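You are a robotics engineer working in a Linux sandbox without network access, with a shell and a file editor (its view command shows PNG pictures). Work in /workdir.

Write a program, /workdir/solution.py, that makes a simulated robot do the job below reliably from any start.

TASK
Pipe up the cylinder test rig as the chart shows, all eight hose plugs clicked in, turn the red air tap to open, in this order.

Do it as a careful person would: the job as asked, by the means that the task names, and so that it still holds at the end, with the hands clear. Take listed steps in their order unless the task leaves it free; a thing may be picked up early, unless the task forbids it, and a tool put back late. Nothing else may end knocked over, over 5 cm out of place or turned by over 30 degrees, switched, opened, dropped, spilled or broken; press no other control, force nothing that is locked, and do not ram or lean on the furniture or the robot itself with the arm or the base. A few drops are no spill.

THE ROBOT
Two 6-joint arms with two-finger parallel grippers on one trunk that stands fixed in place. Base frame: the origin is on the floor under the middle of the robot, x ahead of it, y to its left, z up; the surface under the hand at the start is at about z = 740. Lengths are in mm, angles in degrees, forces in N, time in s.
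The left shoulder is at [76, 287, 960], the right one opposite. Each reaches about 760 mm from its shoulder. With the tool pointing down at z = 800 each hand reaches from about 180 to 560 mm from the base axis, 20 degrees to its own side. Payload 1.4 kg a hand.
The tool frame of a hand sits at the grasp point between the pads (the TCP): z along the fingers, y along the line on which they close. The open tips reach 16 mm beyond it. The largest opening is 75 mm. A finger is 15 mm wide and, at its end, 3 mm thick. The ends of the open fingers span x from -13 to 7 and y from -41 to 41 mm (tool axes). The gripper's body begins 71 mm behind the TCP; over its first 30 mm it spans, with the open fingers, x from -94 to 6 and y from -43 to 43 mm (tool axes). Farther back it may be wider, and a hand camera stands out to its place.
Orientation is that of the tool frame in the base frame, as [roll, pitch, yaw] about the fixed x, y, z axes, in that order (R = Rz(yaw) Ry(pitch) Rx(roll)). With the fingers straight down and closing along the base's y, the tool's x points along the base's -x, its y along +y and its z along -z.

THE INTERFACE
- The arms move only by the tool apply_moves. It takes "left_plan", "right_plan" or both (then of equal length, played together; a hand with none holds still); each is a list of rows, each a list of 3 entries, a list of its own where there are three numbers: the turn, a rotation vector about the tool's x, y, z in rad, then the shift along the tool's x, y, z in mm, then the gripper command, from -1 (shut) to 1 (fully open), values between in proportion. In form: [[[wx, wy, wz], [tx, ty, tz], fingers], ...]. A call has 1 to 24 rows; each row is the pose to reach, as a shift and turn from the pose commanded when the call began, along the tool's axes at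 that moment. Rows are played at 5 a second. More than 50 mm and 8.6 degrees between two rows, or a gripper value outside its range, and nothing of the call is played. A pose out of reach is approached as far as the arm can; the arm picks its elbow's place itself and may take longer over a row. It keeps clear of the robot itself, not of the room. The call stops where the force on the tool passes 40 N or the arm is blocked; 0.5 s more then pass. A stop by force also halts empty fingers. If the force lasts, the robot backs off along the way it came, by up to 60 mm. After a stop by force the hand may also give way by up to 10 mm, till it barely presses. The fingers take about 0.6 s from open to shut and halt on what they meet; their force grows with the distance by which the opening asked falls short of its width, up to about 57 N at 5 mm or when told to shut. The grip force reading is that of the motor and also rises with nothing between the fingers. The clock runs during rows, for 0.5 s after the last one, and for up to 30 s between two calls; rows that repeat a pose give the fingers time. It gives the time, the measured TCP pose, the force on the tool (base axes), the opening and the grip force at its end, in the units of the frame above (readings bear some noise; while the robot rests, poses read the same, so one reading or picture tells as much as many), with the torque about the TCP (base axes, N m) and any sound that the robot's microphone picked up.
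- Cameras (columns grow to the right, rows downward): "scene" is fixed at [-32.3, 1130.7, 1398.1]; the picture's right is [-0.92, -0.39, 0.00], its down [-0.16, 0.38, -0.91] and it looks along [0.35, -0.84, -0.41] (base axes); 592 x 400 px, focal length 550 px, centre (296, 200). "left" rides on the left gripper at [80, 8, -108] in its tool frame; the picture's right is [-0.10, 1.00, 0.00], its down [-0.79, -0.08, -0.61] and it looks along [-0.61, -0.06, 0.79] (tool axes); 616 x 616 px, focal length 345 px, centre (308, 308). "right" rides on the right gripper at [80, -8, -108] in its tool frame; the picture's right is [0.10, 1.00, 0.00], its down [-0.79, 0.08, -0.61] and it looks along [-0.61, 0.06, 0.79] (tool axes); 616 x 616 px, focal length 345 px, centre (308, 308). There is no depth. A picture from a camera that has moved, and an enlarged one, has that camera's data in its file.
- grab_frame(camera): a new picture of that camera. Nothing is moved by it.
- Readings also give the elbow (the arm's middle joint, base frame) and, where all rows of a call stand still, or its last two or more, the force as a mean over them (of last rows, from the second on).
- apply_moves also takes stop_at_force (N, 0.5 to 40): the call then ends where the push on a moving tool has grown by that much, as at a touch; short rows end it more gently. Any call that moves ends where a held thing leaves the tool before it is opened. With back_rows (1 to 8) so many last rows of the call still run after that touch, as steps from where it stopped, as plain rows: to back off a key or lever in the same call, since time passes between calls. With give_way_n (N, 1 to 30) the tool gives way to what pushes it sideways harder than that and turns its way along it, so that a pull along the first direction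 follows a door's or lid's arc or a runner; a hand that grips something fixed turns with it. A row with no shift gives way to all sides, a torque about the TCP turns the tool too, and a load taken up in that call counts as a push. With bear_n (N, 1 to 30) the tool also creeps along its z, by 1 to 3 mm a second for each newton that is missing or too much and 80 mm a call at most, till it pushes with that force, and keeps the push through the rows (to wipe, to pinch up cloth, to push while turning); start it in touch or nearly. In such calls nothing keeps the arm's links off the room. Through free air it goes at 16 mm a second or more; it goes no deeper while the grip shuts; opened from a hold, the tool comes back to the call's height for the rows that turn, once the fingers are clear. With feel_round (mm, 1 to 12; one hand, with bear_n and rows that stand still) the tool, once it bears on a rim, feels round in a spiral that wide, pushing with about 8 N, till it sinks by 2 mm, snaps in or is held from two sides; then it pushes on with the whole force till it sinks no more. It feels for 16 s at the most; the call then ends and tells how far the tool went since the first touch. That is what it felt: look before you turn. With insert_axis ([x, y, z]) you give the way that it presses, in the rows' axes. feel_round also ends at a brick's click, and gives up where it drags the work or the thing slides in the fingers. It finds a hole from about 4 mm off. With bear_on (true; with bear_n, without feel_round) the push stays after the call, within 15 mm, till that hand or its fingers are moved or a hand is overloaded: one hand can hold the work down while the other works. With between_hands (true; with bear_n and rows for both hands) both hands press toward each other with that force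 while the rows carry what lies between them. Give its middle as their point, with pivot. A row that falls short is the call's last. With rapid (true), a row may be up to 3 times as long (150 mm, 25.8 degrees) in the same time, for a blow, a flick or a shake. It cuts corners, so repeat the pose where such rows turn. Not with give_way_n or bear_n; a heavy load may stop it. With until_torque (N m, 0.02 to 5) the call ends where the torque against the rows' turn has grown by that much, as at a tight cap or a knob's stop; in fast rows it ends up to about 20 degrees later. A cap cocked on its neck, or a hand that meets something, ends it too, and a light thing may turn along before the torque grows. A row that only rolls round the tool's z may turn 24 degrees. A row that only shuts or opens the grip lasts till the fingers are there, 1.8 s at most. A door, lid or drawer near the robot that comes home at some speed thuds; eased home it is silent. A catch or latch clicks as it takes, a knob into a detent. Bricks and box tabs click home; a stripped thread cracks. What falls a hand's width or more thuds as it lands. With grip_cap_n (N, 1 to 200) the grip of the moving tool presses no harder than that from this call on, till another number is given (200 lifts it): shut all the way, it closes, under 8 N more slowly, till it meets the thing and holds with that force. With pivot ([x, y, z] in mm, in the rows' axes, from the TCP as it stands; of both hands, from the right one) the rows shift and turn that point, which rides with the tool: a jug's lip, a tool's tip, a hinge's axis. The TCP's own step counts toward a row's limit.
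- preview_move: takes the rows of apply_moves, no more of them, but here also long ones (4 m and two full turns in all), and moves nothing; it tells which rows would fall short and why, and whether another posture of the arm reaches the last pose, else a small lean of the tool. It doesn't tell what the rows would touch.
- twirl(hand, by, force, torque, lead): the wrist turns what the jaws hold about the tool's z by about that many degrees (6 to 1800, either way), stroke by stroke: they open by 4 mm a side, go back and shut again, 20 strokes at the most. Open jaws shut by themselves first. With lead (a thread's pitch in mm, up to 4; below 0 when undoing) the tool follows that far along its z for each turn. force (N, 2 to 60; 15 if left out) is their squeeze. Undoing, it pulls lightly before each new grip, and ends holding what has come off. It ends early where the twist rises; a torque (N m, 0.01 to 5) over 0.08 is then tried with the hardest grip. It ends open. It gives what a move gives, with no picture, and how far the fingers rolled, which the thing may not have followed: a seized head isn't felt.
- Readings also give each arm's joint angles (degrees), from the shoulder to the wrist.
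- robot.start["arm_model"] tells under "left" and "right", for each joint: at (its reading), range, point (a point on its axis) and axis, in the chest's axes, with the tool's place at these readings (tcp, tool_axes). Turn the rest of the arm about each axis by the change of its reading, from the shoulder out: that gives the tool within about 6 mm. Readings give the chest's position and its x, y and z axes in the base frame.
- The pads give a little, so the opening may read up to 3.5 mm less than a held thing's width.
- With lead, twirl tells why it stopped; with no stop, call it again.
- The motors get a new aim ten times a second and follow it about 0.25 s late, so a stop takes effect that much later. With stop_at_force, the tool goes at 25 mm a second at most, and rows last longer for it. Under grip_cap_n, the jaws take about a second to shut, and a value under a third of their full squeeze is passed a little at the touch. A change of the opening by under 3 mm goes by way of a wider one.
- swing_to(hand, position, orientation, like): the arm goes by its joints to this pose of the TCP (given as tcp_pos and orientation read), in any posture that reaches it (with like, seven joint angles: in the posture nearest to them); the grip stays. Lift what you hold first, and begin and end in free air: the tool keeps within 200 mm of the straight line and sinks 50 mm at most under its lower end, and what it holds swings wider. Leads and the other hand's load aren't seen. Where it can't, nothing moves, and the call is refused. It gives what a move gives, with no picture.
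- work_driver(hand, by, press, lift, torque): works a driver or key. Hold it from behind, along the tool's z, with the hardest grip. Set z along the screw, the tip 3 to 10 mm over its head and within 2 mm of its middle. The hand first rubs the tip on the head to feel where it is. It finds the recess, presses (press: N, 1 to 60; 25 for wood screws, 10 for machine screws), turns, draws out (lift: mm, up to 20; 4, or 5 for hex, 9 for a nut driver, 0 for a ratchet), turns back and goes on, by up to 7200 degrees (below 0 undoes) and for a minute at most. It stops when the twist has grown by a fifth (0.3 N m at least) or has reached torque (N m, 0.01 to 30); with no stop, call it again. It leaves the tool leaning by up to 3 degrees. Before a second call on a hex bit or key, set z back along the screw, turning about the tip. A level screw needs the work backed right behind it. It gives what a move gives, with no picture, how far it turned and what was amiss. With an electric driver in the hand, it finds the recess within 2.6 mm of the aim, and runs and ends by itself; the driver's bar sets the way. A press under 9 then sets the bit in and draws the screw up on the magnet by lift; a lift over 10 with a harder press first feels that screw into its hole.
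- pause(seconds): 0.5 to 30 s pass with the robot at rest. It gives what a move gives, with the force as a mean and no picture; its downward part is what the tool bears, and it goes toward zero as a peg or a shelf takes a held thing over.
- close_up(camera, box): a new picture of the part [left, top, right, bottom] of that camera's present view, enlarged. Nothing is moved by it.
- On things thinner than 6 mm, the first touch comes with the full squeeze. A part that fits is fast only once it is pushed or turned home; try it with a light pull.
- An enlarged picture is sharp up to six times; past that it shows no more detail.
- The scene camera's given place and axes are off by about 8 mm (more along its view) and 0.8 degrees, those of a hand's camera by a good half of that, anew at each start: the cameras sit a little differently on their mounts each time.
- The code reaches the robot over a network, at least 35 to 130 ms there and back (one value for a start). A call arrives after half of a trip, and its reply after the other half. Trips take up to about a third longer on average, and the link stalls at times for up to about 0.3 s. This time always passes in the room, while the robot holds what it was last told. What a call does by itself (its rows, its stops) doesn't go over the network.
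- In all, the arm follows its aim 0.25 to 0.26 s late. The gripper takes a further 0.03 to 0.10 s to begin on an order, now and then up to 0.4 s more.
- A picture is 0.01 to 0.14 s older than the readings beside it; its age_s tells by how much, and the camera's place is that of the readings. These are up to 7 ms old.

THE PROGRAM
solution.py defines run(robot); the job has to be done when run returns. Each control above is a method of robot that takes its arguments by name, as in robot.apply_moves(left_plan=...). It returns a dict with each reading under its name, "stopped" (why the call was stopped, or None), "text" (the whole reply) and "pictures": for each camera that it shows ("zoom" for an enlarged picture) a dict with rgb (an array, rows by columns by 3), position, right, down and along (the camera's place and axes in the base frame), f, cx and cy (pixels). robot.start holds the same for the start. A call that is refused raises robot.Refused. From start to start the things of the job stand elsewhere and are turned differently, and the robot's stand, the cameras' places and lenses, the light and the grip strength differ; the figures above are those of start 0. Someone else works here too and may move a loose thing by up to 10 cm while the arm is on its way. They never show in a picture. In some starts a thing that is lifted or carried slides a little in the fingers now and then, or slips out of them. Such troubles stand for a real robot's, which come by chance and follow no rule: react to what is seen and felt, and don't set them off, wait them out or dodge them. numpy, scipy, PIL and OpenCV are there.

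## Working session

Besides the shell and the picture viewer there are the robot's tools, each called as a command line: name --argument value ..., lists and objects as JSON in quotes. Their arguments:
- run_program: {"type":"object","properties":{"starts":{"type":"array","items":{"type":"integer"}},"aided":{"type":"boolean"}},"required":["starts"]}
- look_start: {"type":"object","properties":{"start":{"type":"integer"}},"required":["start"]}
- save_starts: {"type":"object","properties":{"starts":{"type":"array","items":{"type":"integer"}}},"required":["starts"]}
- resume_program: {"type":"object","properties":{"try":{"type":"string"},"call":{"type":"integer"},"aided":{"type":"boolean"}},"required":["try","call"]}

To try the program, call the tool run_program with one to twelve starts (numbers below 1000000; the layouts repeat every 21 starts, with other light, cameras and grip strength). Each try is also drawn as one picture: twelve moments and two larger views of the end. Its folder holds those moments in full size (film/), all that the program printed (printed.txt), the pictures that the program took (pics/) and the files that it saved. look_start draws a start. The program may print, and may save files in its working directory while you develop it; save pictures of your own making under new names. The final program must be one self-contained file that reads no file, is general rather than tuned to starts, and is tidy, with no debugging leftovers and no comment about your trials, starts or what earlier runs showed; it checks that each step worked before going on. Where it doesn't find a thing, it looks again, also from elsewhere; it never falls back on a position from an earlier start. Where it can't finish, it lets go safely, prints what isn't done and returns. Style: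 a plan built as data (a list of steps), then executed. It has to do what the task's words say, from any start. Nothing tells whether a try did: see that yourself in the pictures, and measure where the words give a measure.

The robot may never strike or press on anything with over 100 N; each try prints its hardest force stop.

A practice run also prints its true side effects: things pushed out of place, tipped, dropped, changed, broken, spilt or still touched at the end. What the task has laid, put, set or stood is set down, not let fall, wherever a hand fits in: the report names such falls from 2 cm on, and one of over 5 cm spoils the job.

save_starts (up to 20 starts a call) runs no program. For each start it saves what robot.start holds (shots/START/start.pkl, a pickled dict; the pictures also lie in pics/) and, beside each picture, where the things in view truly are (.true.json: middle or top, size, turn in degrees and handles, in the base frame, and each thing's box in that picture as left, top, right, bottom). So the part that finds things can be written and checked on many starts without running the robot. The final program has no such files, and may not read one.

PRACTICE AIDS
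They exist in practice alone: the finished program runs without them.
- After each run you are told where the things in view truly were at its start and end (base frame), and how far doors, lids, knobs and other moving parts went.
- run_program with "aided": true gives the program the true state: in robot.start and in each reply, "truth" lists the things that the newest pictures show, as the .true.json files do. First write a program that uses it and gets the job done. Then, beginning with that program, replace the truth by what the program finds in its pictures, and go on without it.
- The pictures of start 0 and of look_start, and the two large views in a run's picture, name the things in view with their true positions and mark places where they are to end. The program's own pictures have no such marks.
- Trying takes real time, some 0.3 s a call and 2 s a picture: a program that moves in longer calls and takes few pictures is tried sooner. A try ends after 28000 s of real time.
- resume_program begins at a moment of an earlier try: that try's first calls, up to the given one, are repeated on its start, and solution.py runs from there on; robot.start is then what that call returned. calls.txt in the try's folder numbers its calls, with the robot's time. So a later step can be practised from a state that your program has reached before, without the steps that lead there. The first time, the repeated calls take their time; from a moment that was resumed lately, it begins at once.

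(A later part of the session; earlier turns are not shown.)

```bash
cd /workdir && ./mk.sh dev/none.py && wc -l src/*.py dev/dbg.py solution.py && cat mk.sh && cat lg.sh && ls
```

```text
   124 src/a_geom.py
   176 src/b_view.py
   228 src/c_plug.py
   306 src/d_hand.py
    98 src/e_room.py
   251 src/f_grip.py
   358 src/g_job.py
    68 src/h_plan.py
   121 dev/dbg.py
  1747 solution.py
  3477 total
#!/bin/bash
cd /workdir; for f in src/[a-y]_*.py; do cat $f; echo; echo; done > solution.py; cat dev/dbg.py "$@" >> solution.py; python3 -m py_compile solution.py
#!/bin/bash
# usage: lg.sh [run-dir-prefix] [from-pattern] [to-pattern]
d=$(ls -d /workdir/runs/${1}* | tail -1); sed -n "/${2:-.}/,/${3:-^END}/p" $d/log.txt | sed "s/array//g;s/np.float64//g;s/'//g;s/  */ /g;s/\[ /[/g;s/\. / /g;s/\.\]/]/g" | cut -c1-${W:-260}; echo $d
__pycache__
crop.py
dev
lg.sh
mk.sh
mm.py
mont.py
pic.py
pics
runs
shots
solution.py
src
src_017
src_020
src_023
start0
tr.py
view
```

```bash
cd /workdir && cat src/g_job.py src/h_plan.py
```

```text
# ---------------------------------------------------------------- finding the hoses

class Lying(NamedTuple):
    """A hose on the table: its plugs, points along its tube, whether the other lies over it."""
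    plugs: list
    marks: np.ndarray
    covered: bool

    def room(self, places):
        return cdist(places, self.marks).min(1, initial=np.inf)


def survey(hand, colour):
    """How the hose of a colour and the other hose lie on the hand's side of the table."""
    def lying(name):
        marks, cuts = zip(*(trace_tube(view, name, hand.sign, plugs) for view in views))
        return Lying([plug for plug in plugs if plug.colour == name][:2], np.vstack(marks), any(cuts))

    views, found = [], []
    for aside in (270, 200, 320):
        aside += hand.sign * (RIG_MIDDLE[1] - hand.errors[10])
        for lean in (-5, 22):
            travel(hand, *hand.pose(hand.stance(300, aside, 1000, lean)))
            hand.set_fingers(75)
            views.append(hand.look())
            found += [plug for plug in lying_plugs(views[-1]) if is_loose(views[-1], plug)]
        plugs = []
        for plug in sorted(found, key=lambda plug: -plug.score):
            if (plug.score > 0.52 and beside_rig(plug.middle, hand.sign, 0, 430)
                    and ROOM.hard_gap(np.r_[plug.middle, 0][None]) > 3
                    and all(np.linalg.norm(plug.middle - other.middle) > 13 for other in plugs)):
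                plugs.append(plug)
        if sum(plug.colour == colour for plug in plugs) > 1:
            break
    return tuple(map(lying, sorted(COLOURS, key=lambda name: name != colour)))


def other_leg(plug, plugs, along=80.0):
    """How far to the left of a plug, seen toward its hose, the hose's other leg runs."""
    return sum(np.cross(plug.axis, other.at(along) - plug.middle)[2] for other in plugs)


def lies_open(plugs):
    """Whether both plugs of a hose are seen, with its legs well apart and not crossed."""
    gaps = [other_leg(plugs[0], plugs, along) for along in (0.0, 60.0)] if plugs else [0]
    return min(gaps) > 20 or max(gaps) < -20


def look_from(hand, target, yaw, lean, nearest):
    """A view of a target from one side, or None where the hand has no room for that."""
    for distance in nearest + np.arange(0, 100, 30):
        pose = viewpoint(hand, target, yaw, lean, distance, above=14)
        if ROOM.is_free(hand, *pose):
            travel(hand, *pose)
            return hand.look()
    return None


def pin_down(hand, priors, yaw):
    """Looks at the rig from several sides, and yields the loose plugs on which two looks agree.

    Each prior comes with the width to search; a later one is for where the first fits badly.
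    """
    seen = []
    for turned, lean in ((-25, 35), (20, 40), (0, 15), (-55, 35), (50, 35), (-5, 55)):
        hand.set_fingers(AROUND_PLUG)
        view = look_from(hand, (seen + [priors[0][0]])[0].middle, yaw + turned, lean, 240)
        if not view:
            continue
        for earlier in seen:
            again = loose_plugs(hand, view, earlier.loosened(1.5, 5), 100, least=0.53)
            if again:
                seen.remove(earlier)
                yield again[0]
                break
        else:
            for prior, size in priors:
                new = loose_plugs(hand, view, prior, size)
                if new and new[0].score > 0.6:
                    break
            seen = sorted(seen + new, key=lambda plug: -plug.score)[:3]


# ---------------------------------------------------------------- bringing a plug within reach

HANDY_SLANTS = (63, 67, 71)
ANY_SLANTS = (75, 85, 95, 105, 115, 125, 135, 60, -90, -105, -75, -120, -60, -45, 45, 30)


def handy_grips(hand, port, plugs, plug):
    """Ways to take one of the plugs on the table so that it can be plugged in."""
    ways = grips(hand, plug, [-UP], HANDY_SLANTS, port=port)
    return between_neighbours(hand, plug, ways, plugs)


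def any_grips(hand, plugs, plug):
    """Ways to take a plug only to move it: first from above and clear of other plugs."""
    around = [heading(-hand.sign * yaw) for yaw in (45, 20, 70, 0, 90, -20, -45)]
    aslant = [unit(out * heading(yaw) - UP) for out in (0.35, 0.8, 2) for yaw in range(0, 360, 45)]
    from_above = partial(grips, hand, plug, [-UP], ANY_SLANTS, rises=(0, -4, -7))
    yield from between_neighbours(hand, plug, from_above(), plugs)
    yield from (grip._replace(opening=CLOSE_TO_PLUG) for grip in from_above())
    yield from grips(hand, plug, around, (50, 40, 60, 30, 75, 15))
    yield from grips(hand, plug, aslant, ANY_SLANTS, depths=(12.5,), rises=(0, -5, 5))


def free_spots(hand, other, side, yaws):
    """Places for the held plug on the table, first those that leave its hose the most room."""
    def cost(spot):
        leg = spot.at(np.array([0.0, 55, 110]))
        legs = np.r_[leg, leg + 65 * side * np.cross(UP, spot.axis)]
        aside = hand.sign * (legs[:, 1] - RIG_MIDDLE[1])
        room = np.min([other.room(legs), aside - 140, 420 - aside, legs[:, 0] + 280], 0)
        crowding = (np.maximum(45 - room, 0) ** 2).sum()
        return np.linalg.norm(spot.middle - here) + 200 * (1 - spot.axis[0]) ** 0.5 + crowding / 5

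    here = hand.pose()[0]
    places = itertools.product(range(-230, -110, 20), range(195, 360, 20), yaws)
    return sorted((Plug(hand.held.colour, [x, RIG_MIDDLE[1] + hand.sign * y, TABLE_Z + HEX_R],
                        heading(yaw), spread(3, 5)) for x, y, yaw in places), key=cost)


def lay_down(hand, other, side):
    """Lays the held hose down clear of the other, if it can so that it is then handy to grip.

    Its free end is on the left (1) or right (-1) side. That lands first, and the held end is
    drawn away from it, so that the legs don't cross.
    """
    def handy(spot):
        return all(any(grips(hand, spot.changed(np.r_[x, 0, 0, 0, 0, 0], spot.doubt), [-UP],
                             HANDY_SLANTS[:1])) for x in (-12, 12))

    for yaws, suits in (((0, -15, 15), handy), (range(-120, 121, 30), bool)):
        for spot in free_spots(hand, other, side, yaws):
            down, R = pose_for(hand.held, spot.middle, spot.axis, -UP)
            across = side * np.cross(UP, spot.axis)
            way = [down + 20 * spot.axis + 30 * across + 90 * UP, down + 25 * across + 30 * UP]
            if (ROOM.allows(hand, down, R, AROUND_PLUG, gap=-3)
                    and all(ROOM.allows(hand, place, R, AROUND_PLUG) for place in way)
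                    and suits(spot)):
                travel(hand, way[0], R)
                for place, step in ((way[1], 15), (down + 8 * UP, 10), (down, 4)):
                    hand.move(place, R, step)
                return release(hand, -R[:, 2])
    raise Setback("there is no free spot for the hose")


def shift_hose(hand, plug, mine, other):
    """Moves a hose by a plug to a free spot of the table; tells whether it could be gripped."""
    if not take(hand, plug, partial(any_grips, hand, mine.plugs + other.plugs)):
        return False
    lift(hand, 160 if mine.covered or not lies_open(mine.plugs) else 60)
    lay_down(hand, other, np.sign(other_leg(plug, mine.plugs)))
    return True


def sort_out(hand, hoses, count):
    """Shifts the first of two hoses, or else the other; an odd count tries its other plug first.

    The better plug is that with more room, but of crossed legs that whose hose points higher.
    """
    for mine, other in (hoses, hoses[::-1]):
        plugs = sorted(mine.plugs, key=lambda plug: (
            other.room([plug.middle])[0] if lies_open(mine.plugs) else plug.axis[2]))
        if any(shift_hose(hand, plug, mine, other) for plug in (plugs if count % 2 else plugs[::-1])):
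            return
    raise Setback("the hose lies out of reach")


def clear_rig(hand, colour, mine, other):
    """Takes a hose that lies loose on the rig back to the table."""
    on_rig = Plug(colour, RIG_MIDDLE + [-40, 70 * hand.sign, 0], np.zeros(3),
                  spread([70, 70, 14], [60, 60, 30]))
    if not any(shift_hose(hand, plug, mine, other)
               for plug in pin_down(hand, [(on_rig, 330)], -40 * hand.sign)):
        raise Setback(f"no {colour} hose is to be found within reach")


def stand_aside(hand, plug, spot):
    """Stands the free end of a hose on an open spot of the rig's plate."""
    if not take(hand, plug, partial(any_grips, hand, [])):
        raise Setback(f"the free {plug.colour} plug can't be gripped")
    carry_upright(hand, ((*plug.middle[:2], 850), (*spot, 850), (*spot, PLATE_Z - PLUG_TIP + 3)))
    release(hand, 0.3 * UP - hand.pose()[1][:, 2])


# ---------------------------------------------------------------- the steps

def park(hand, attempt=0):
    goal = hand.stance(280, 380, 1020, 0)
    if hand.sightings:
        travel(hand, *hand.pose(goal))
    else:
        hand.follow(hand.sweep(goal))


def get_bearings(hand, attempt):
    """Finds the rig and learns the arm's errors from pictures of it."""
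    if hand.fingertips:
        return
    hand.sightings = []
    hand.set_fingers(75)
    hand.follow(hand.sweep(hand.stance(300, (50, -30, 150)[attempt % 3], 1030, 15)))
    if not find_rig(hand):
        raise Setback("the rig isn't in view")
    views = []
    for yaw, lean, distance in ((20, 10, 330), (0, 45, 260), (60, 45, 260), (55, 15, 300),
                                (20, -5, 340), (25, 50, 280)):
        p, R = viewpoint(hand, RIG_MIDDLE, -hand.sign * yaw, lean, distance)
        while ROOM.soft_gap(placed(gripper_balls(hand.sign, 75), p, R)) < 30:
            p = p + 10 * UP
        if ROOM.allows(hand, p, R, 75, gap=30):
            travel(hand, p, R)
            views.append(hand.look())
    if len(hand.sightings) < 4:
        raise Setback("the rig is seen too poorly")
    tips = find_fingertips([view.picture["rgb"] for view in views])
    if len(tips) < 2:
        raise Setback("the fingertips aren't in view")
    hand.fingertips = views[-1].picture, hand.opening / 2 + 1.75, tips
    hand.learn()


def fetch_hose(hand, attempt, hose):
    """Takes a hose by the plug that leaves its other end on the trailing side.

    A hose that lies over it is first moved away, and so is the hose itself where its legs
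    cross or the plug is awkward to grip.
    """
    for shifts in range(8):
        mine, other = survey(hand, hose.colour)
        if not mine.plugs:
            clear_rig(hand, hose.colour, mine, other)
            continue
        covered = mine.covered and other.plugs
        plug = max(mine.plugs, key=lambda plug: hose.trailing * other_leg(plug, mine.plugs))
        choices = partial(handy_grips, hand, hose.cylinder, mine.plugs + other.plugs)
        if (lies_open(mine.plugs) and not covered or shifts > 5) and take(hand, plug, choices):
            return
        other_first = covered and (shifts % 2 or not other.covered)
        sort_out(hand, (other, mine) if other_first else (mine, other), (attempt + shifts) // 2)
    raise Setback(f"the {hose.colour} hose can't be gripped for plugging in")


def first_plug(hand, attempt, hose):
    """Takes a hose from the table and plugs one end into the cylinder."""
    def way_down(yaw):
        # The hanging end comes down a little way off, so that it doesn't land on the cylinder.
        aside = 25 * heading(yaw + 90 * hose.trailing)
        return [over_socket(hand.held, port, yaw, height, aside - back * heading(yaw))
                for height, back in ((85, 40), (85, 0), (10, 0))]

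    port = hose.cylinder
    if port in ROOM.seated or hose.valve in ROOM.seated:
        return
    fetch_hose(hand, attempt, hose)
    poses = next((poses for poses in map(way_down, APPROACHES[port])
                  if all(ROOM.allows(hand, *pose, ON_PLUG) for pose in poses)), None)
    if poses is None:
        raise Setback(f"socket {port} is out of reach")
    lift(hand, 30)
    travel(hand, *poses[0], hose.trailing)
    hand.move(*poses[1])
    hand.move(*poses[2], step=15)
    plug_in(hand, port, hose)


def second_plug(hand, attempt, hose):
    """Takes the free end of a hose that stands on the rig and plugs it in, too."""
    fixed, port = sorted((hose.cylinder, hose.valve), key=lambda port: port not in ROOM.seated)
    if port in ROOM.seated:
        return
    if fixed not in ROOM.seated:
        raise Setback(f"the {hose.colour} hose isn't on the rig")
    near = Plug(hose.colour, ROOM.hoses[hose][1], UP, spread([15, 15, 10], [14, 14, 2]))
    far = Plug(hose.colour, socket(fixed) - 12 * UP, UP, spread([55, 55, 16], [30, 30, 12]))
    plug = next(pin_down(hand, [(near, 130), (far, 280)][attempt % 2:], hose.look_yaw), None)
    if plug is None:
        raise Setback(f"the free {hose.colour} plug isn't to be seen")
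    ROOM.hoses[hose] = seat(fixed), plug.middle
    # At a small slant the hose lies between the fingers' roots, and needs slack for that.
    has_slack = np.linalg.norm(socket(port) - socket(fixed)) < 130
    slants = (63, 60, 57, 54, 50, 45) if has_slack else (63, 60, 57)
    facings = [heading(yaw) for yaw in np.roll(hose.grip_yaws, -(attempt // 2))]
    if not take(hand, plug, partial(grips, hand, facings=facings, slants=slants, depths=(12.5,),
                                    rises=(0, 3, 5.5), port=port)):
        stand_aside(hand, plug, hose.open_spot)
        ROOM.hoses[hose] = seat(fixed), np.array([*hose.open_spot, PLATE_Z - PLUG_TIP])
        raise Setback(f"the free {hose.colour} plug had to be moved first")
    yaw = socket_yaw(hand, hand.held, port)
    if yaw is None:
        raise Setback(f"socket {port} is out of reach")
    carry_upright(hand, [(*plug.middle[:2], 860), *(hose.detour if port == hose.valve else ()),
                         socket(port) + 64 * UP - 30 * heading(yaw)], yaw)
    hand.move(*over_socket(hand.held, port, yaw, 25), step=15)
    plug_in(hand, port, hose)


def check_plugs(hand, attempt):
    """Strikes off the sockets in which no plug is to be seen any more."""
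    shares = {port: [] for port in ROOM.seated}
    for yaw, lean in ((10, 45), (35, 50), (60, 45), (25, 25)):
        view = look_from(hand, RIG_MIDDLE + 30 * UP, -hand.sign * yaw, lean, 320)
        for port in shares if view else ():
            uv = view.pixels(socket(port) + np.outer((1, 4, 9, 14, 19), UP))
            if view.shows(uv).all():
                shares[port].append(sample(colour_maps(view.rgb, 1.0)["warm"], uv[None]).mean())
    ROOM.seated = [port for port in shares if not shares[port] or np.median(shares[port]) > 0.45]


def tap_angle(hand, yaw):
    """How far the red handle is turned, in degrees, from the box that best fits a picture."""
    travel(hand, *viewpoint(hand, TAP_HANDLE, yaw, 30, 230, above=14))
    view = hand.zoom(hand.look(), TAP_HANDLE, 90)
    r, g, b = np.moveaxis(blur(view.rgb, 1.5), 2, 0)
    red = (r > 1.7 * g + 10) & (r > 1.5 * b + 10)
    corners = np.array(list(itertools.product((-26, 20), (-4, 4), (-10, 10))), float)

    def overlap(angle):
        uv = view.pixels(TAP_HANDLE + corners @ turn(UP * np.radians(angle)).T)
        box = cv2.fillConvexPoly(np.zeros(red.shape, np.uint8), cv2.convexHull(uv.astype(int)), 1)
        return (red & (box > 0)).sum() / (red | (box > 0)).sum()

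    angle = max(range(-110, 21), key=overlap)
    if overlap(angle) < 0.5:
        raise Setback("the tap's handle isn't in view")
    return angle


def open_tap(hand, attempt):
    """Turns the tap: first held by the handle's ends, then by its sides."""
    def at_tap(yaw, back=0):
        R = attitude(yaw, 53)
        return TAP_HANDLE + 2 * UP - R @ [-2, 0, 8 + back], R

    if len(ROOM.seated) < len(SOCKETS):
        raise Setback("the tap stays shut, since a plug is missing")
    for stroke in range(5):
        hand.set_fingers(66)
        angle = tap_angle(hand, (75, 55, 90)[attempt % 3])
        if angle < TAP_OPEN + 3 + stroke // 2:
            return
        first, last = (90 + min(angle, 0), 22) if angle > -45 else (90, 70)
        while first > 78 and hand.joints(*at_tap(first, 55), hand.home, margin=5) is None:
            first -= 3
        travel(hand, *at_tap(first, 55))
        hand.move(*at_tap(first, 25), step=15)
        hand.settle(*at_tap(first, 25), within=2)
        hand.move(*at_tap(first), step=8)
        hand.set_fingers(0)
        way = [hand.q]
        for yaw in np.linspace(first, last, 3 + int(abs(first - last) / 4))[1:]:
            way += hand.line(*at_tap(yaw), begin=way[-1]) or []
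        hand.follow(way[1:], rest=2)
        hand.relax()
        hand.set_fingers(66)
        hand.move(*at_tap(last, 55), step=15)
    raise Setback("the tap doesn't stay open")
# ---------------------------------------------------------------- the plan

class Hose(NamedTuple):
    """A line of the chart, and how the hand goes about it."""
    colour: str
    cylinder: str
    valve: str
    trailing: int           # the free end hangs to the hand's left (1) or right (-1)
    open_spot: tuple        # where the free end stands clear on the rig's plate
    look_yaw: int           # the heading from which it is best seen there
    grip_yaws: tuple        # the headings from which it is taken, in order of choice
    detour: tuple = ()      # corners that keep its hose off the fingers and earlier hoses


LEFT_BLUE = Hose("blue", "A", "2", -1, (-124, 212), -20, (-65, -50, -80, -35, -20, -5))
LEFT_YELLOW = Hose("yellow", "B", "1", 1, (-117, 177), 0, (38, 28, 15, 0, -15, -27),
                   ((-125, 225, 890), (-80, 285, 900)))
RIGHT_YELLOW = Hose("yellow", "D", "3", -1, (-98, 64), 75, (60, 68, 52, 75, 45, 90),
                    ((-90, -30, 860), (-30, 15, 870), (-10, 70, 865)))
RIGHT_BLUE = Hose("blue", "C", "4", -1, (-96, -15), 70, (60, 68, 52, 75, 45, 90),
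                  ((-85, -100, 860), (-20, -55, 870), (-5, 10, 875)))

PLAN = [
    ("make room", "right", park),
    ("find the rig", "left", get_bearings),
    ("blue hose into A", "left", first_plug, LEFT_BLUE),
    ("blue hose into 2", "left", second_plug, LEFT_BLUE),
    ("yellow hose into B", "left", first_plug, LEFT_YELLOW),
    ("yellow hose into 1", "left", second_plug, LEFT_YELLOW),
    ("make room", "left", park),
    ("find the rig", "right", get_bearings),
    ("yellow hose into D", "right", first_plug, RIGHT_YELLOW),
    ("yellow hose into 3", "right", second_plug, RIGHT_YELLOW),
    ("blue hose into C", "right", first_plug, RIGHT_BLUE),
    ("blue hose into 4", "right", second_plug, RIGHT_BLUE),
    ("check the plugs", "right", check_plugs),
    ("open the air tap", "right", open_tap),
    ("take the hand clear", "right", park),
]
ATTEMPTS, ROUNDS = 6, 2


def carry_out(hand, name, action, details):
    """Tries a step till it has worked; tells whether it has."""
    for attempt in range(ATTEMPTS):
        try:
            action(hand, attempt, *details)
            return True
        except Setback as setback:
            print(f"{name}: {setback}")
            let_go(hand)
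    return False


def run(robot):
    """Goes through the plan, and once more if a step fails: steps that are done do nothing."""
    hands = {side: Hand(robot, side) for side in ("left", "right")}
    for _ in range(ROUNDS):
        for number, (name, side, action, *details) in enumerate(PLAN):
            if not carry_out(hands[side], name, action, details):
                if hands[side].fingertips:
                    carry_out(hands[side], "check the plugs", check_plugs, ())
                carry_out(hands[side], "take the hand clear", park, ())
                break
        else:
            print("The rig is piped up and the tap is open.")
            return
    print("Not done:", "; ".join(step[0] for step in PLAN[number:]))
```

```bash
cd /workdir && cat src/a_geom.py src/b_view.py
```

```text
"""Pipes up the cylinder test rig as its chart shows and then opens the air tap.

All places are given in the rig's own frame: the origin is on the floor under the tap's
pivot, x points to the chart, y to the left, z up (mm). Each hand learns from pictures of
the rig where it truly is in that frame.
"""
import itertools
from functools import lru_cache, partial
from typing import NamedTuple

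import cv2
import numpy as np
from scipy.optimize import least_squares
from scipy.spatial.distance import cdist
from scipy.spatial.transform import Rotation

EX, EY, UP = np.eye(3)

# ---------------------------------------------------------------- the things of the job

TABLE_Z, PLATE_Z, SOCKET_Z = 740.0, 750.0, 796.0
SOCKETS = {"1": (0, 225), "2": (0, 175), "3": (0, 125), "4": (0, 75),
           "A": (-75, 230), "B": (-75, 140), "C": (-150, 0), "D": (-150, 90)}
# Headings from which a hand comes to each socket, in order of choice.
APPROACHES = {"A": (-65, -55, -75, -45), "2": (5, -5, 15, -15), "B": (42, 38, 34, 30, 22),
              "1": (-65, -55, -75, -45), "D": (58, 65, 50, 40), "3": (70, 65, 60, 55),
              "C": (70, 60, 80, 50), "4": (90, 80, 70, 60)}
RIG_MIDDLE = np.array([-70.0, 110.0, 770.0])
TAP_HANDLE, TAP_OPEN = np.array([0.0, 0.0, 799.0]), -90

# A plug, measured from the middle of its hexagon toward the hose: its radius along the way,
# where it has round rims (and how many points stand for each), where its flanks are sampled.
PLUG_TIP, HEX_FRONT, HEX_REAR, PLUG_REAR, HEX_R = -27.5, -10.5, 8.6, 18.5, 8.08
PROFILE = np.array([(PLUG_TIP, 1.7), (-26.3, 3.0), (-14.51, 3.0), (-14.5, 6.85),
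                    (HEX_REAR - 0.01, 7.0), (HEX_REAR, 5.9), (13.5, 5.9), (PLUG_REAR, 3.85)])
RIMS = ((PLUG_TIP, 8), (-26.3, 8), (-14.51, 8), (-14.5, 28), (PLUG_REAR, 10))
FLANKS = (-25.5, -24, -22.5, -17.5, -16.2, -13.7, -12.6, -11.5, 10.5, 12, 14, 15.2, 16.4, 17.6)
SEAT_DEPTH, HOSE_LENGTH, COLOURS = 13.0, 265.0, ("blue", "yellow")
# The fingers' opening to get round a plug, to do so in a tight spot, and while they hold it.
AROUND_PLUG, CLOSE_TO_PLUG, ON_PLUG = 27.0, 20.5, 13.0


# ---------------------------------------------------------------- geometry

def unit(v):
    return v / np.linalg.norm(v, axis=-1, keepdims=True)


def turn(vector):
    """The rotation matrix of a rotation vector."""
    return cv2.Rodrigues(np.asarray(vector, float).reshape(3, 1))[0]


def turn_vector(matrix):
    return Rotation.from_matrix(matrix).as_rotvec()


def turn_between(a, b):
    """The shortest rotation that takes the direction a to b."""
    n = np.cross(a, b)
    return turn(n * np.arctan2(np.linalg.norm(n), a @ b) / (np.linalg.norm(n) + 1e-12))


def angle_between(a, b):
    return np.degrees(np.arccos(np.clip(unit(a) @ unit(b), -1, 1)))


def apart(p0, R0, p1, R1):
    """How far two poses are apart, in mm, counting a radian as 300 mm."""
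    return max(np.linalg.norm(p1 - p0), 300 * np.linalg.norm(cv2.Rodrigues(R0.T @ R1)[0]))


def attitude(yaw, lean):
    """Tool axes for a heading and a lean of the fingers forward from straight down."""
    return turn(UP * np.radians(yaw)) @ turn(-EY * np.radians(lean)) @ np.diag([-1.0, 1, -1])


def socket(name):
    return np.array([*SOCKETS[name], SOCKET_Z], float)


def seat(name):
    """Where the middle of a plug is once it has clicked into a socket."""
    return socket(name) - (PLUG_TIP + SEAT_DEPTH) * UP


class Chain:
    """The six joints of an arm, as the robot itself reckons with them."""

    def __init__(self, model, chest):
        self.used = [i for i, axis in enumerate(model["axis"]) if np.any(axis)]
        self.at = np.array(model["at"])[self.used]
        self.low, self.high = np.array(model["range"])[self.used].T
        self.points = np.array(model["point"])[self.used] + chest
        self.axes = unit(np.array(model["axis"])[self.used])
        self.tcp = np.array(model["tcp"]) + chest
        self.tool = turn(turn_vector(np.array(model["tool_axes"]).T))

    def links(self, q):
        """The tool's place and axes, and a point on and the axis of each joint."""
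        R, t, points, axes = np.eye(3), np.zeros(3), [], []
        for point, axis, angle in zip(self.points, self.axes, np.radians(q - self.at)):
            points.append(R @ point + t)
            axes.append(R @ axis)
            R = R @ turn(axis * angle)
            t = points[-1] - R @ point
        return R @ self.tcp + t, R @ self.tool, np.array(points), np.array(axes)

    def pose(self, q):
        return self.links(q)[:2]

    def solve(self, p, R, q, limits=(-np.inf, np.inf), offsets=0.0):
        """Joint angles near q for a pose, and by about how many mm they miss it."""
        for _ in range(40):
            now, axes_now, points, axes = self.links(q + offsets)
            miss = np.r_[p - now, 200 * turn_vector(R @ axes_now.T)]
            if np.linalg.norm(miss) < 0.02:
                break
            J = np.r_[np.cross(axes, now - points).T, 200 * axes.T]
            step = np.degrees(np.linalg.solve(J.T @ J + 25 * np.eye(6), J.T @ miss))
            q = np.clip(q + step * min(1, 20 / np.abs(step).max()), *limits)
        return q, np.linalg.norm(miss)


# ---------------------------------------------------------------- pictures

class View:
    """A picture with the place (t) and axes (R: right, down, along) of its camera."""

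    def __init__(self, picture, R, t):
        self.picture, self.R, self.t = picture, R, t
        self.rgb, self.f = picture["rgb"], picture["f"]
        self.centre = np.array([picture["cx"], picture["cy"]]) - 0.5

    def moved(self, by):
        return View(self.picture, turn(by[:3]) @ self.R, self.t + by[3:])

    def depth(self, X):
        return (X - self.t) @ self.R[:, 2]

    def pixels(self, X):
        Y = (X - self.t) @ self.R
        return Y[..., :2] / np.maximum(Y[..., 2:], 1) * self.f + self.centre

    def ray(self, uv):
        flat = (uv - self.centre) / self.f
        return unit(np.concatenate([flat, np.ones_like(flat[..., :1])], -1) @ self.R.T)

    def at_height(self, uv, z):
        ray = self.ray(uv)
        return self.t + ray * (z - self.t[2]) / np.minimum(ray[..., 2:], -1e-3)

    def shows(self, uv, border=3):
        return ((uv > border) & (uv < np.array(self.rgb.shape[1::-1]) - 1 - border)).all(-1)

    def edge_normals(self, X, along, outward):
        """Where bits of edge lie in the picture, and their outward normals there."""
        uv = self.pixels(X)
        normal = unit((self.pixels(X + 0.1 * along) - uv)[:, ::-1] * [-1, 1] + 1e-12)
        side = ((self.pixels(X + 0.1 * outward) - uv) * normal).sum(1)
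        return uv, normal * np.where(side < 0, -1, 1)[:, None]


def edge_slopes(view, X, normal):
    """How many pixels along its normal an edge goes for each mm that its point moves."""
    Y = (X - view.t) @ view.R
    return np.c_[normal, -(normal * Y[:, :2]).sum(1) / Y[:, 2]] * view.f / Y[:, 2:] @ view.R.T


def blur(image, sigma):
    return cv2.GaussianBlur(image.astype(np.float32), (0, 0), sigma)


def sample(image, uv):
    grid = uv.reshape(-1, uv.shape[-2], 2).astype(np.float32)
    values = cv2.remap(image, grid, None, cv2.INTER_LINEAR, borderMode=cv2.BORDER_REPLICATE)
    return values.reshape(uv.shape[:-1] + image.shape[2:])


def find_edges(image, uv, normal, reach, least, step=0.5):
    """How far along each normal a grey picture falls, or a coloured one changes, most."""
    s = np.arange(-reach - 2 * step, reach + 2.1 * step, step)
    profile = sample(image, uv[:, None] + normal[:, None] * s[:, None])
    fall, s = profile[:, :-2] - profile[:, 2:], s[2:-2]
    fall = np.linalg.norm(fall, axis=2) if image.ndim == 3 else fall
    before, here, after = fall[:, :-2], fall[:, 1:-1], fall[:, 2:]
    peak = (here >= before) & (here > after) & (here > least)
    best = np.arange(len(uv)), np.argmax(peak * here * (1 - 0.5 * (s / reach) ** 2), 1)
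    curve = np.minimum(before - 2 * here + after, -1e-6)[best]
    return s[best[1]] + step / 2 * (before - after)[best] / curve, (peak * here)[best]


def robust_step(J, misses, scale, noise, prior, pull):
    """A Gauss-Newton step that ignores stray edges, and the information behind it."""
    step = np.zeros(J.shape[1])
    for _ in range(6):
        weight = 1 / (1 + ((misses - J @ step) / scale) ** 2) / noise ** 2
        information = J.T @ (J * weight[:, None])
        step = np.linalg.solve(information + prior, J.T @ (weight * misses) + prior @ pull)
    return step, information


# ---------------------------------------------------------------- the rig in a picture

class Rig:
    """The rig's white labels and dark socket holes, and the blocks that may hide them."""

    def __init__(self):
        self.bits = []
        for name, (x, y) in SOCKETS.items():
            self.hole(socket(name))
            if name.isdigit():
                self.label((-20.5, y, 769.5), UP, 18.4, 20.3)
                self.label((0, y + 18, 784), EX, 18.4, 16.3)
            else:
                self.label((x - 29, y, PLATE_Z), EX, 18.4, 20.3)
        self.label((-53, 0, PLATE_Z), EX, 12.4, 34.4)
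        self.label((-31, 41, PLATE_Z), EX, 12.4, 34.4)
        self.X, self.along, self.outward, self.facing = map(np.array, zip(*self.bits))
        self.blocks = np.array(
            [[-20, 50, 740, 20, 255, 783.5], [-17, -17, 740, 17, 17, 782],
             [-90, 140, 740, -60, 230, 782], [-81, 70, 759, -69, 140, 773],
             [-165, 0, 740, -135, 90, 782], [-156, 90, 759, -144, 160, 773]]
            + [[x - 17, y - 13, 740, x + 17, y + 13, 784] for x, y in SOCKETS.values()]
            + [[x - 9, y - 9, 770, x + 9, y + 9, 794] for x, y in SOCKETS.values()], float)

    def hole(self, middle):
        for angle in np.arange(12) * np.pi / 6:
            out = np.array([np.cos(angle), np.sin(angle), 0])
            self.bits.append((middle + 3.4 * out, np.cross(UP, out), -out, UP))

    def label(self, middle, up, height, width):
        for out, size, along, length in ((up, height, EY, width), (EY, width, up, height)):
            for side in (-1, 1):
                for part in (-0.3, -0.1, 0.1, 0.3):
                    X = middle + side * out * size / 2 + along * length * part
                    self.bits.append((X, along, side * out, np.cross(up, EY)))

    def hides(self, eye, X):
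        way = (eye - X)[:, None] + 1e-6
        a, b = (self.blocks[:, :3] - X[:, None]) / way, (self.blocks[:, 3:] - X[:, None]) / way
        enter, leave = np.minimum(a, b).max(2), np.maximum(a, b).min(2)
        return ((enter < leave) & (leave > 0.004) & (enter < 1)).any(1)

    def edges(self, view):
        uv, normal = view.edge_normals(self.X, self.along, self.outward)
        seen = ((unit(view.t - self.X) * self.facing).sum(1) > 0.2) & view.shows(uv)
        seen &= (view.depth(self.X) > 30) & ~self.hides(view.t, self.X)
        return self.X[seen], uv[seen], normal[seen]

    def guesses(self, view, reach):
        """Camera poses near the view's at which the labels match the picture best."""
        small = cv2.pyrDown(blur(view.rgb[..., 0], 1.2))
        slope = np.dstack([cv2.Sobel(small, -1, 1, 0), cv2.Sobel(small, -1, 0, 1)])
        slope /= np.linalg.norm(slope, axis=2, keepdims=True) + 60
        slope = np.pad(slope, ((reach, reach), (reach, reach), (0, 0)))
        way, found = RIG_MIDDLE - view.t, []
        for roll in np.radians(np.arange(-10, 11, 2.5)):
            for nearer in (-0.06, 0, 0.06):
                trial = view.moved(np.r_[unit(way) * roll, way * nearer])
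                _, uv, normal = self.edges(trial)
                if len(uv) < 50:
                    continue
                pattern = np.zeros(small.shape + (2,), np.float32)
                np.add.at(pattern, tuple(np.round(uv / 2).astype(int).T[::-1]), -normal)
                _, score, _, at = cv2.minMaxLoc(cv2.matchTemplate(slope, pattern, cv2.TM_CCORR))
                rays = trial.ray(uv.mean(0) + [2 * (np.array(at) - reach), [0, 0]])
                found.append((score, trial.moved(np.r_[np.cross(*rays), 0, 0, 0])))
        return [trial for _, trial in sorted(found, key=lambda f: -f[0])[:5]]

    def fit(self, view, reaches, turn_doubt, shift_doubt):
        """The view with its camera set right, the edges that agree, and their information."""
        red = blur(view.rgb[..., 0], 0.8)
        prior = np.diag([np.radians(turn_doubt) ** -2] * 3 + [shift_doubt ** -2.0] * 3)
        total = np.zeros(6)
        for reach in reaches:
            X, uv, normal = self.edges(view)
            if len(X) < 10:
                return view, 0, np.zeros((6, 6))
            misses, found = find_edges(red, uv, normal, reach, 5)
            X, normal, misses = X[found > 0], normal[found > 0], misses[found > 0]
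            slope = edge_slopes(view, X, normal)
            J = np.c_[np.cross(slope, X - view.t), -slope]
            step, information = robust_step(J, misses, 0.2 * reach, 0.3 * reach, prior, -total)
            view, total = view.moved(step), total + step
        return view, int((np.abs(misses - J @ step) < 0.7).sum()), information

    def white(self, view):
        """Gains that make the labels white."""
        X, uv, normal = self.edges(view)
        colours = sample(blur(view.rgb, 0.8), (uv - 2.5 * normal)[None])[0]
        colours = colours[(colours.min(1) > 110) & (colours.max(1) < 250)]
        if len(colours) < 10:
            return np.ones(3)
        return np.median(colours.mean(1, keepdims=True) / colours, 0)


RIG = Rig()
```

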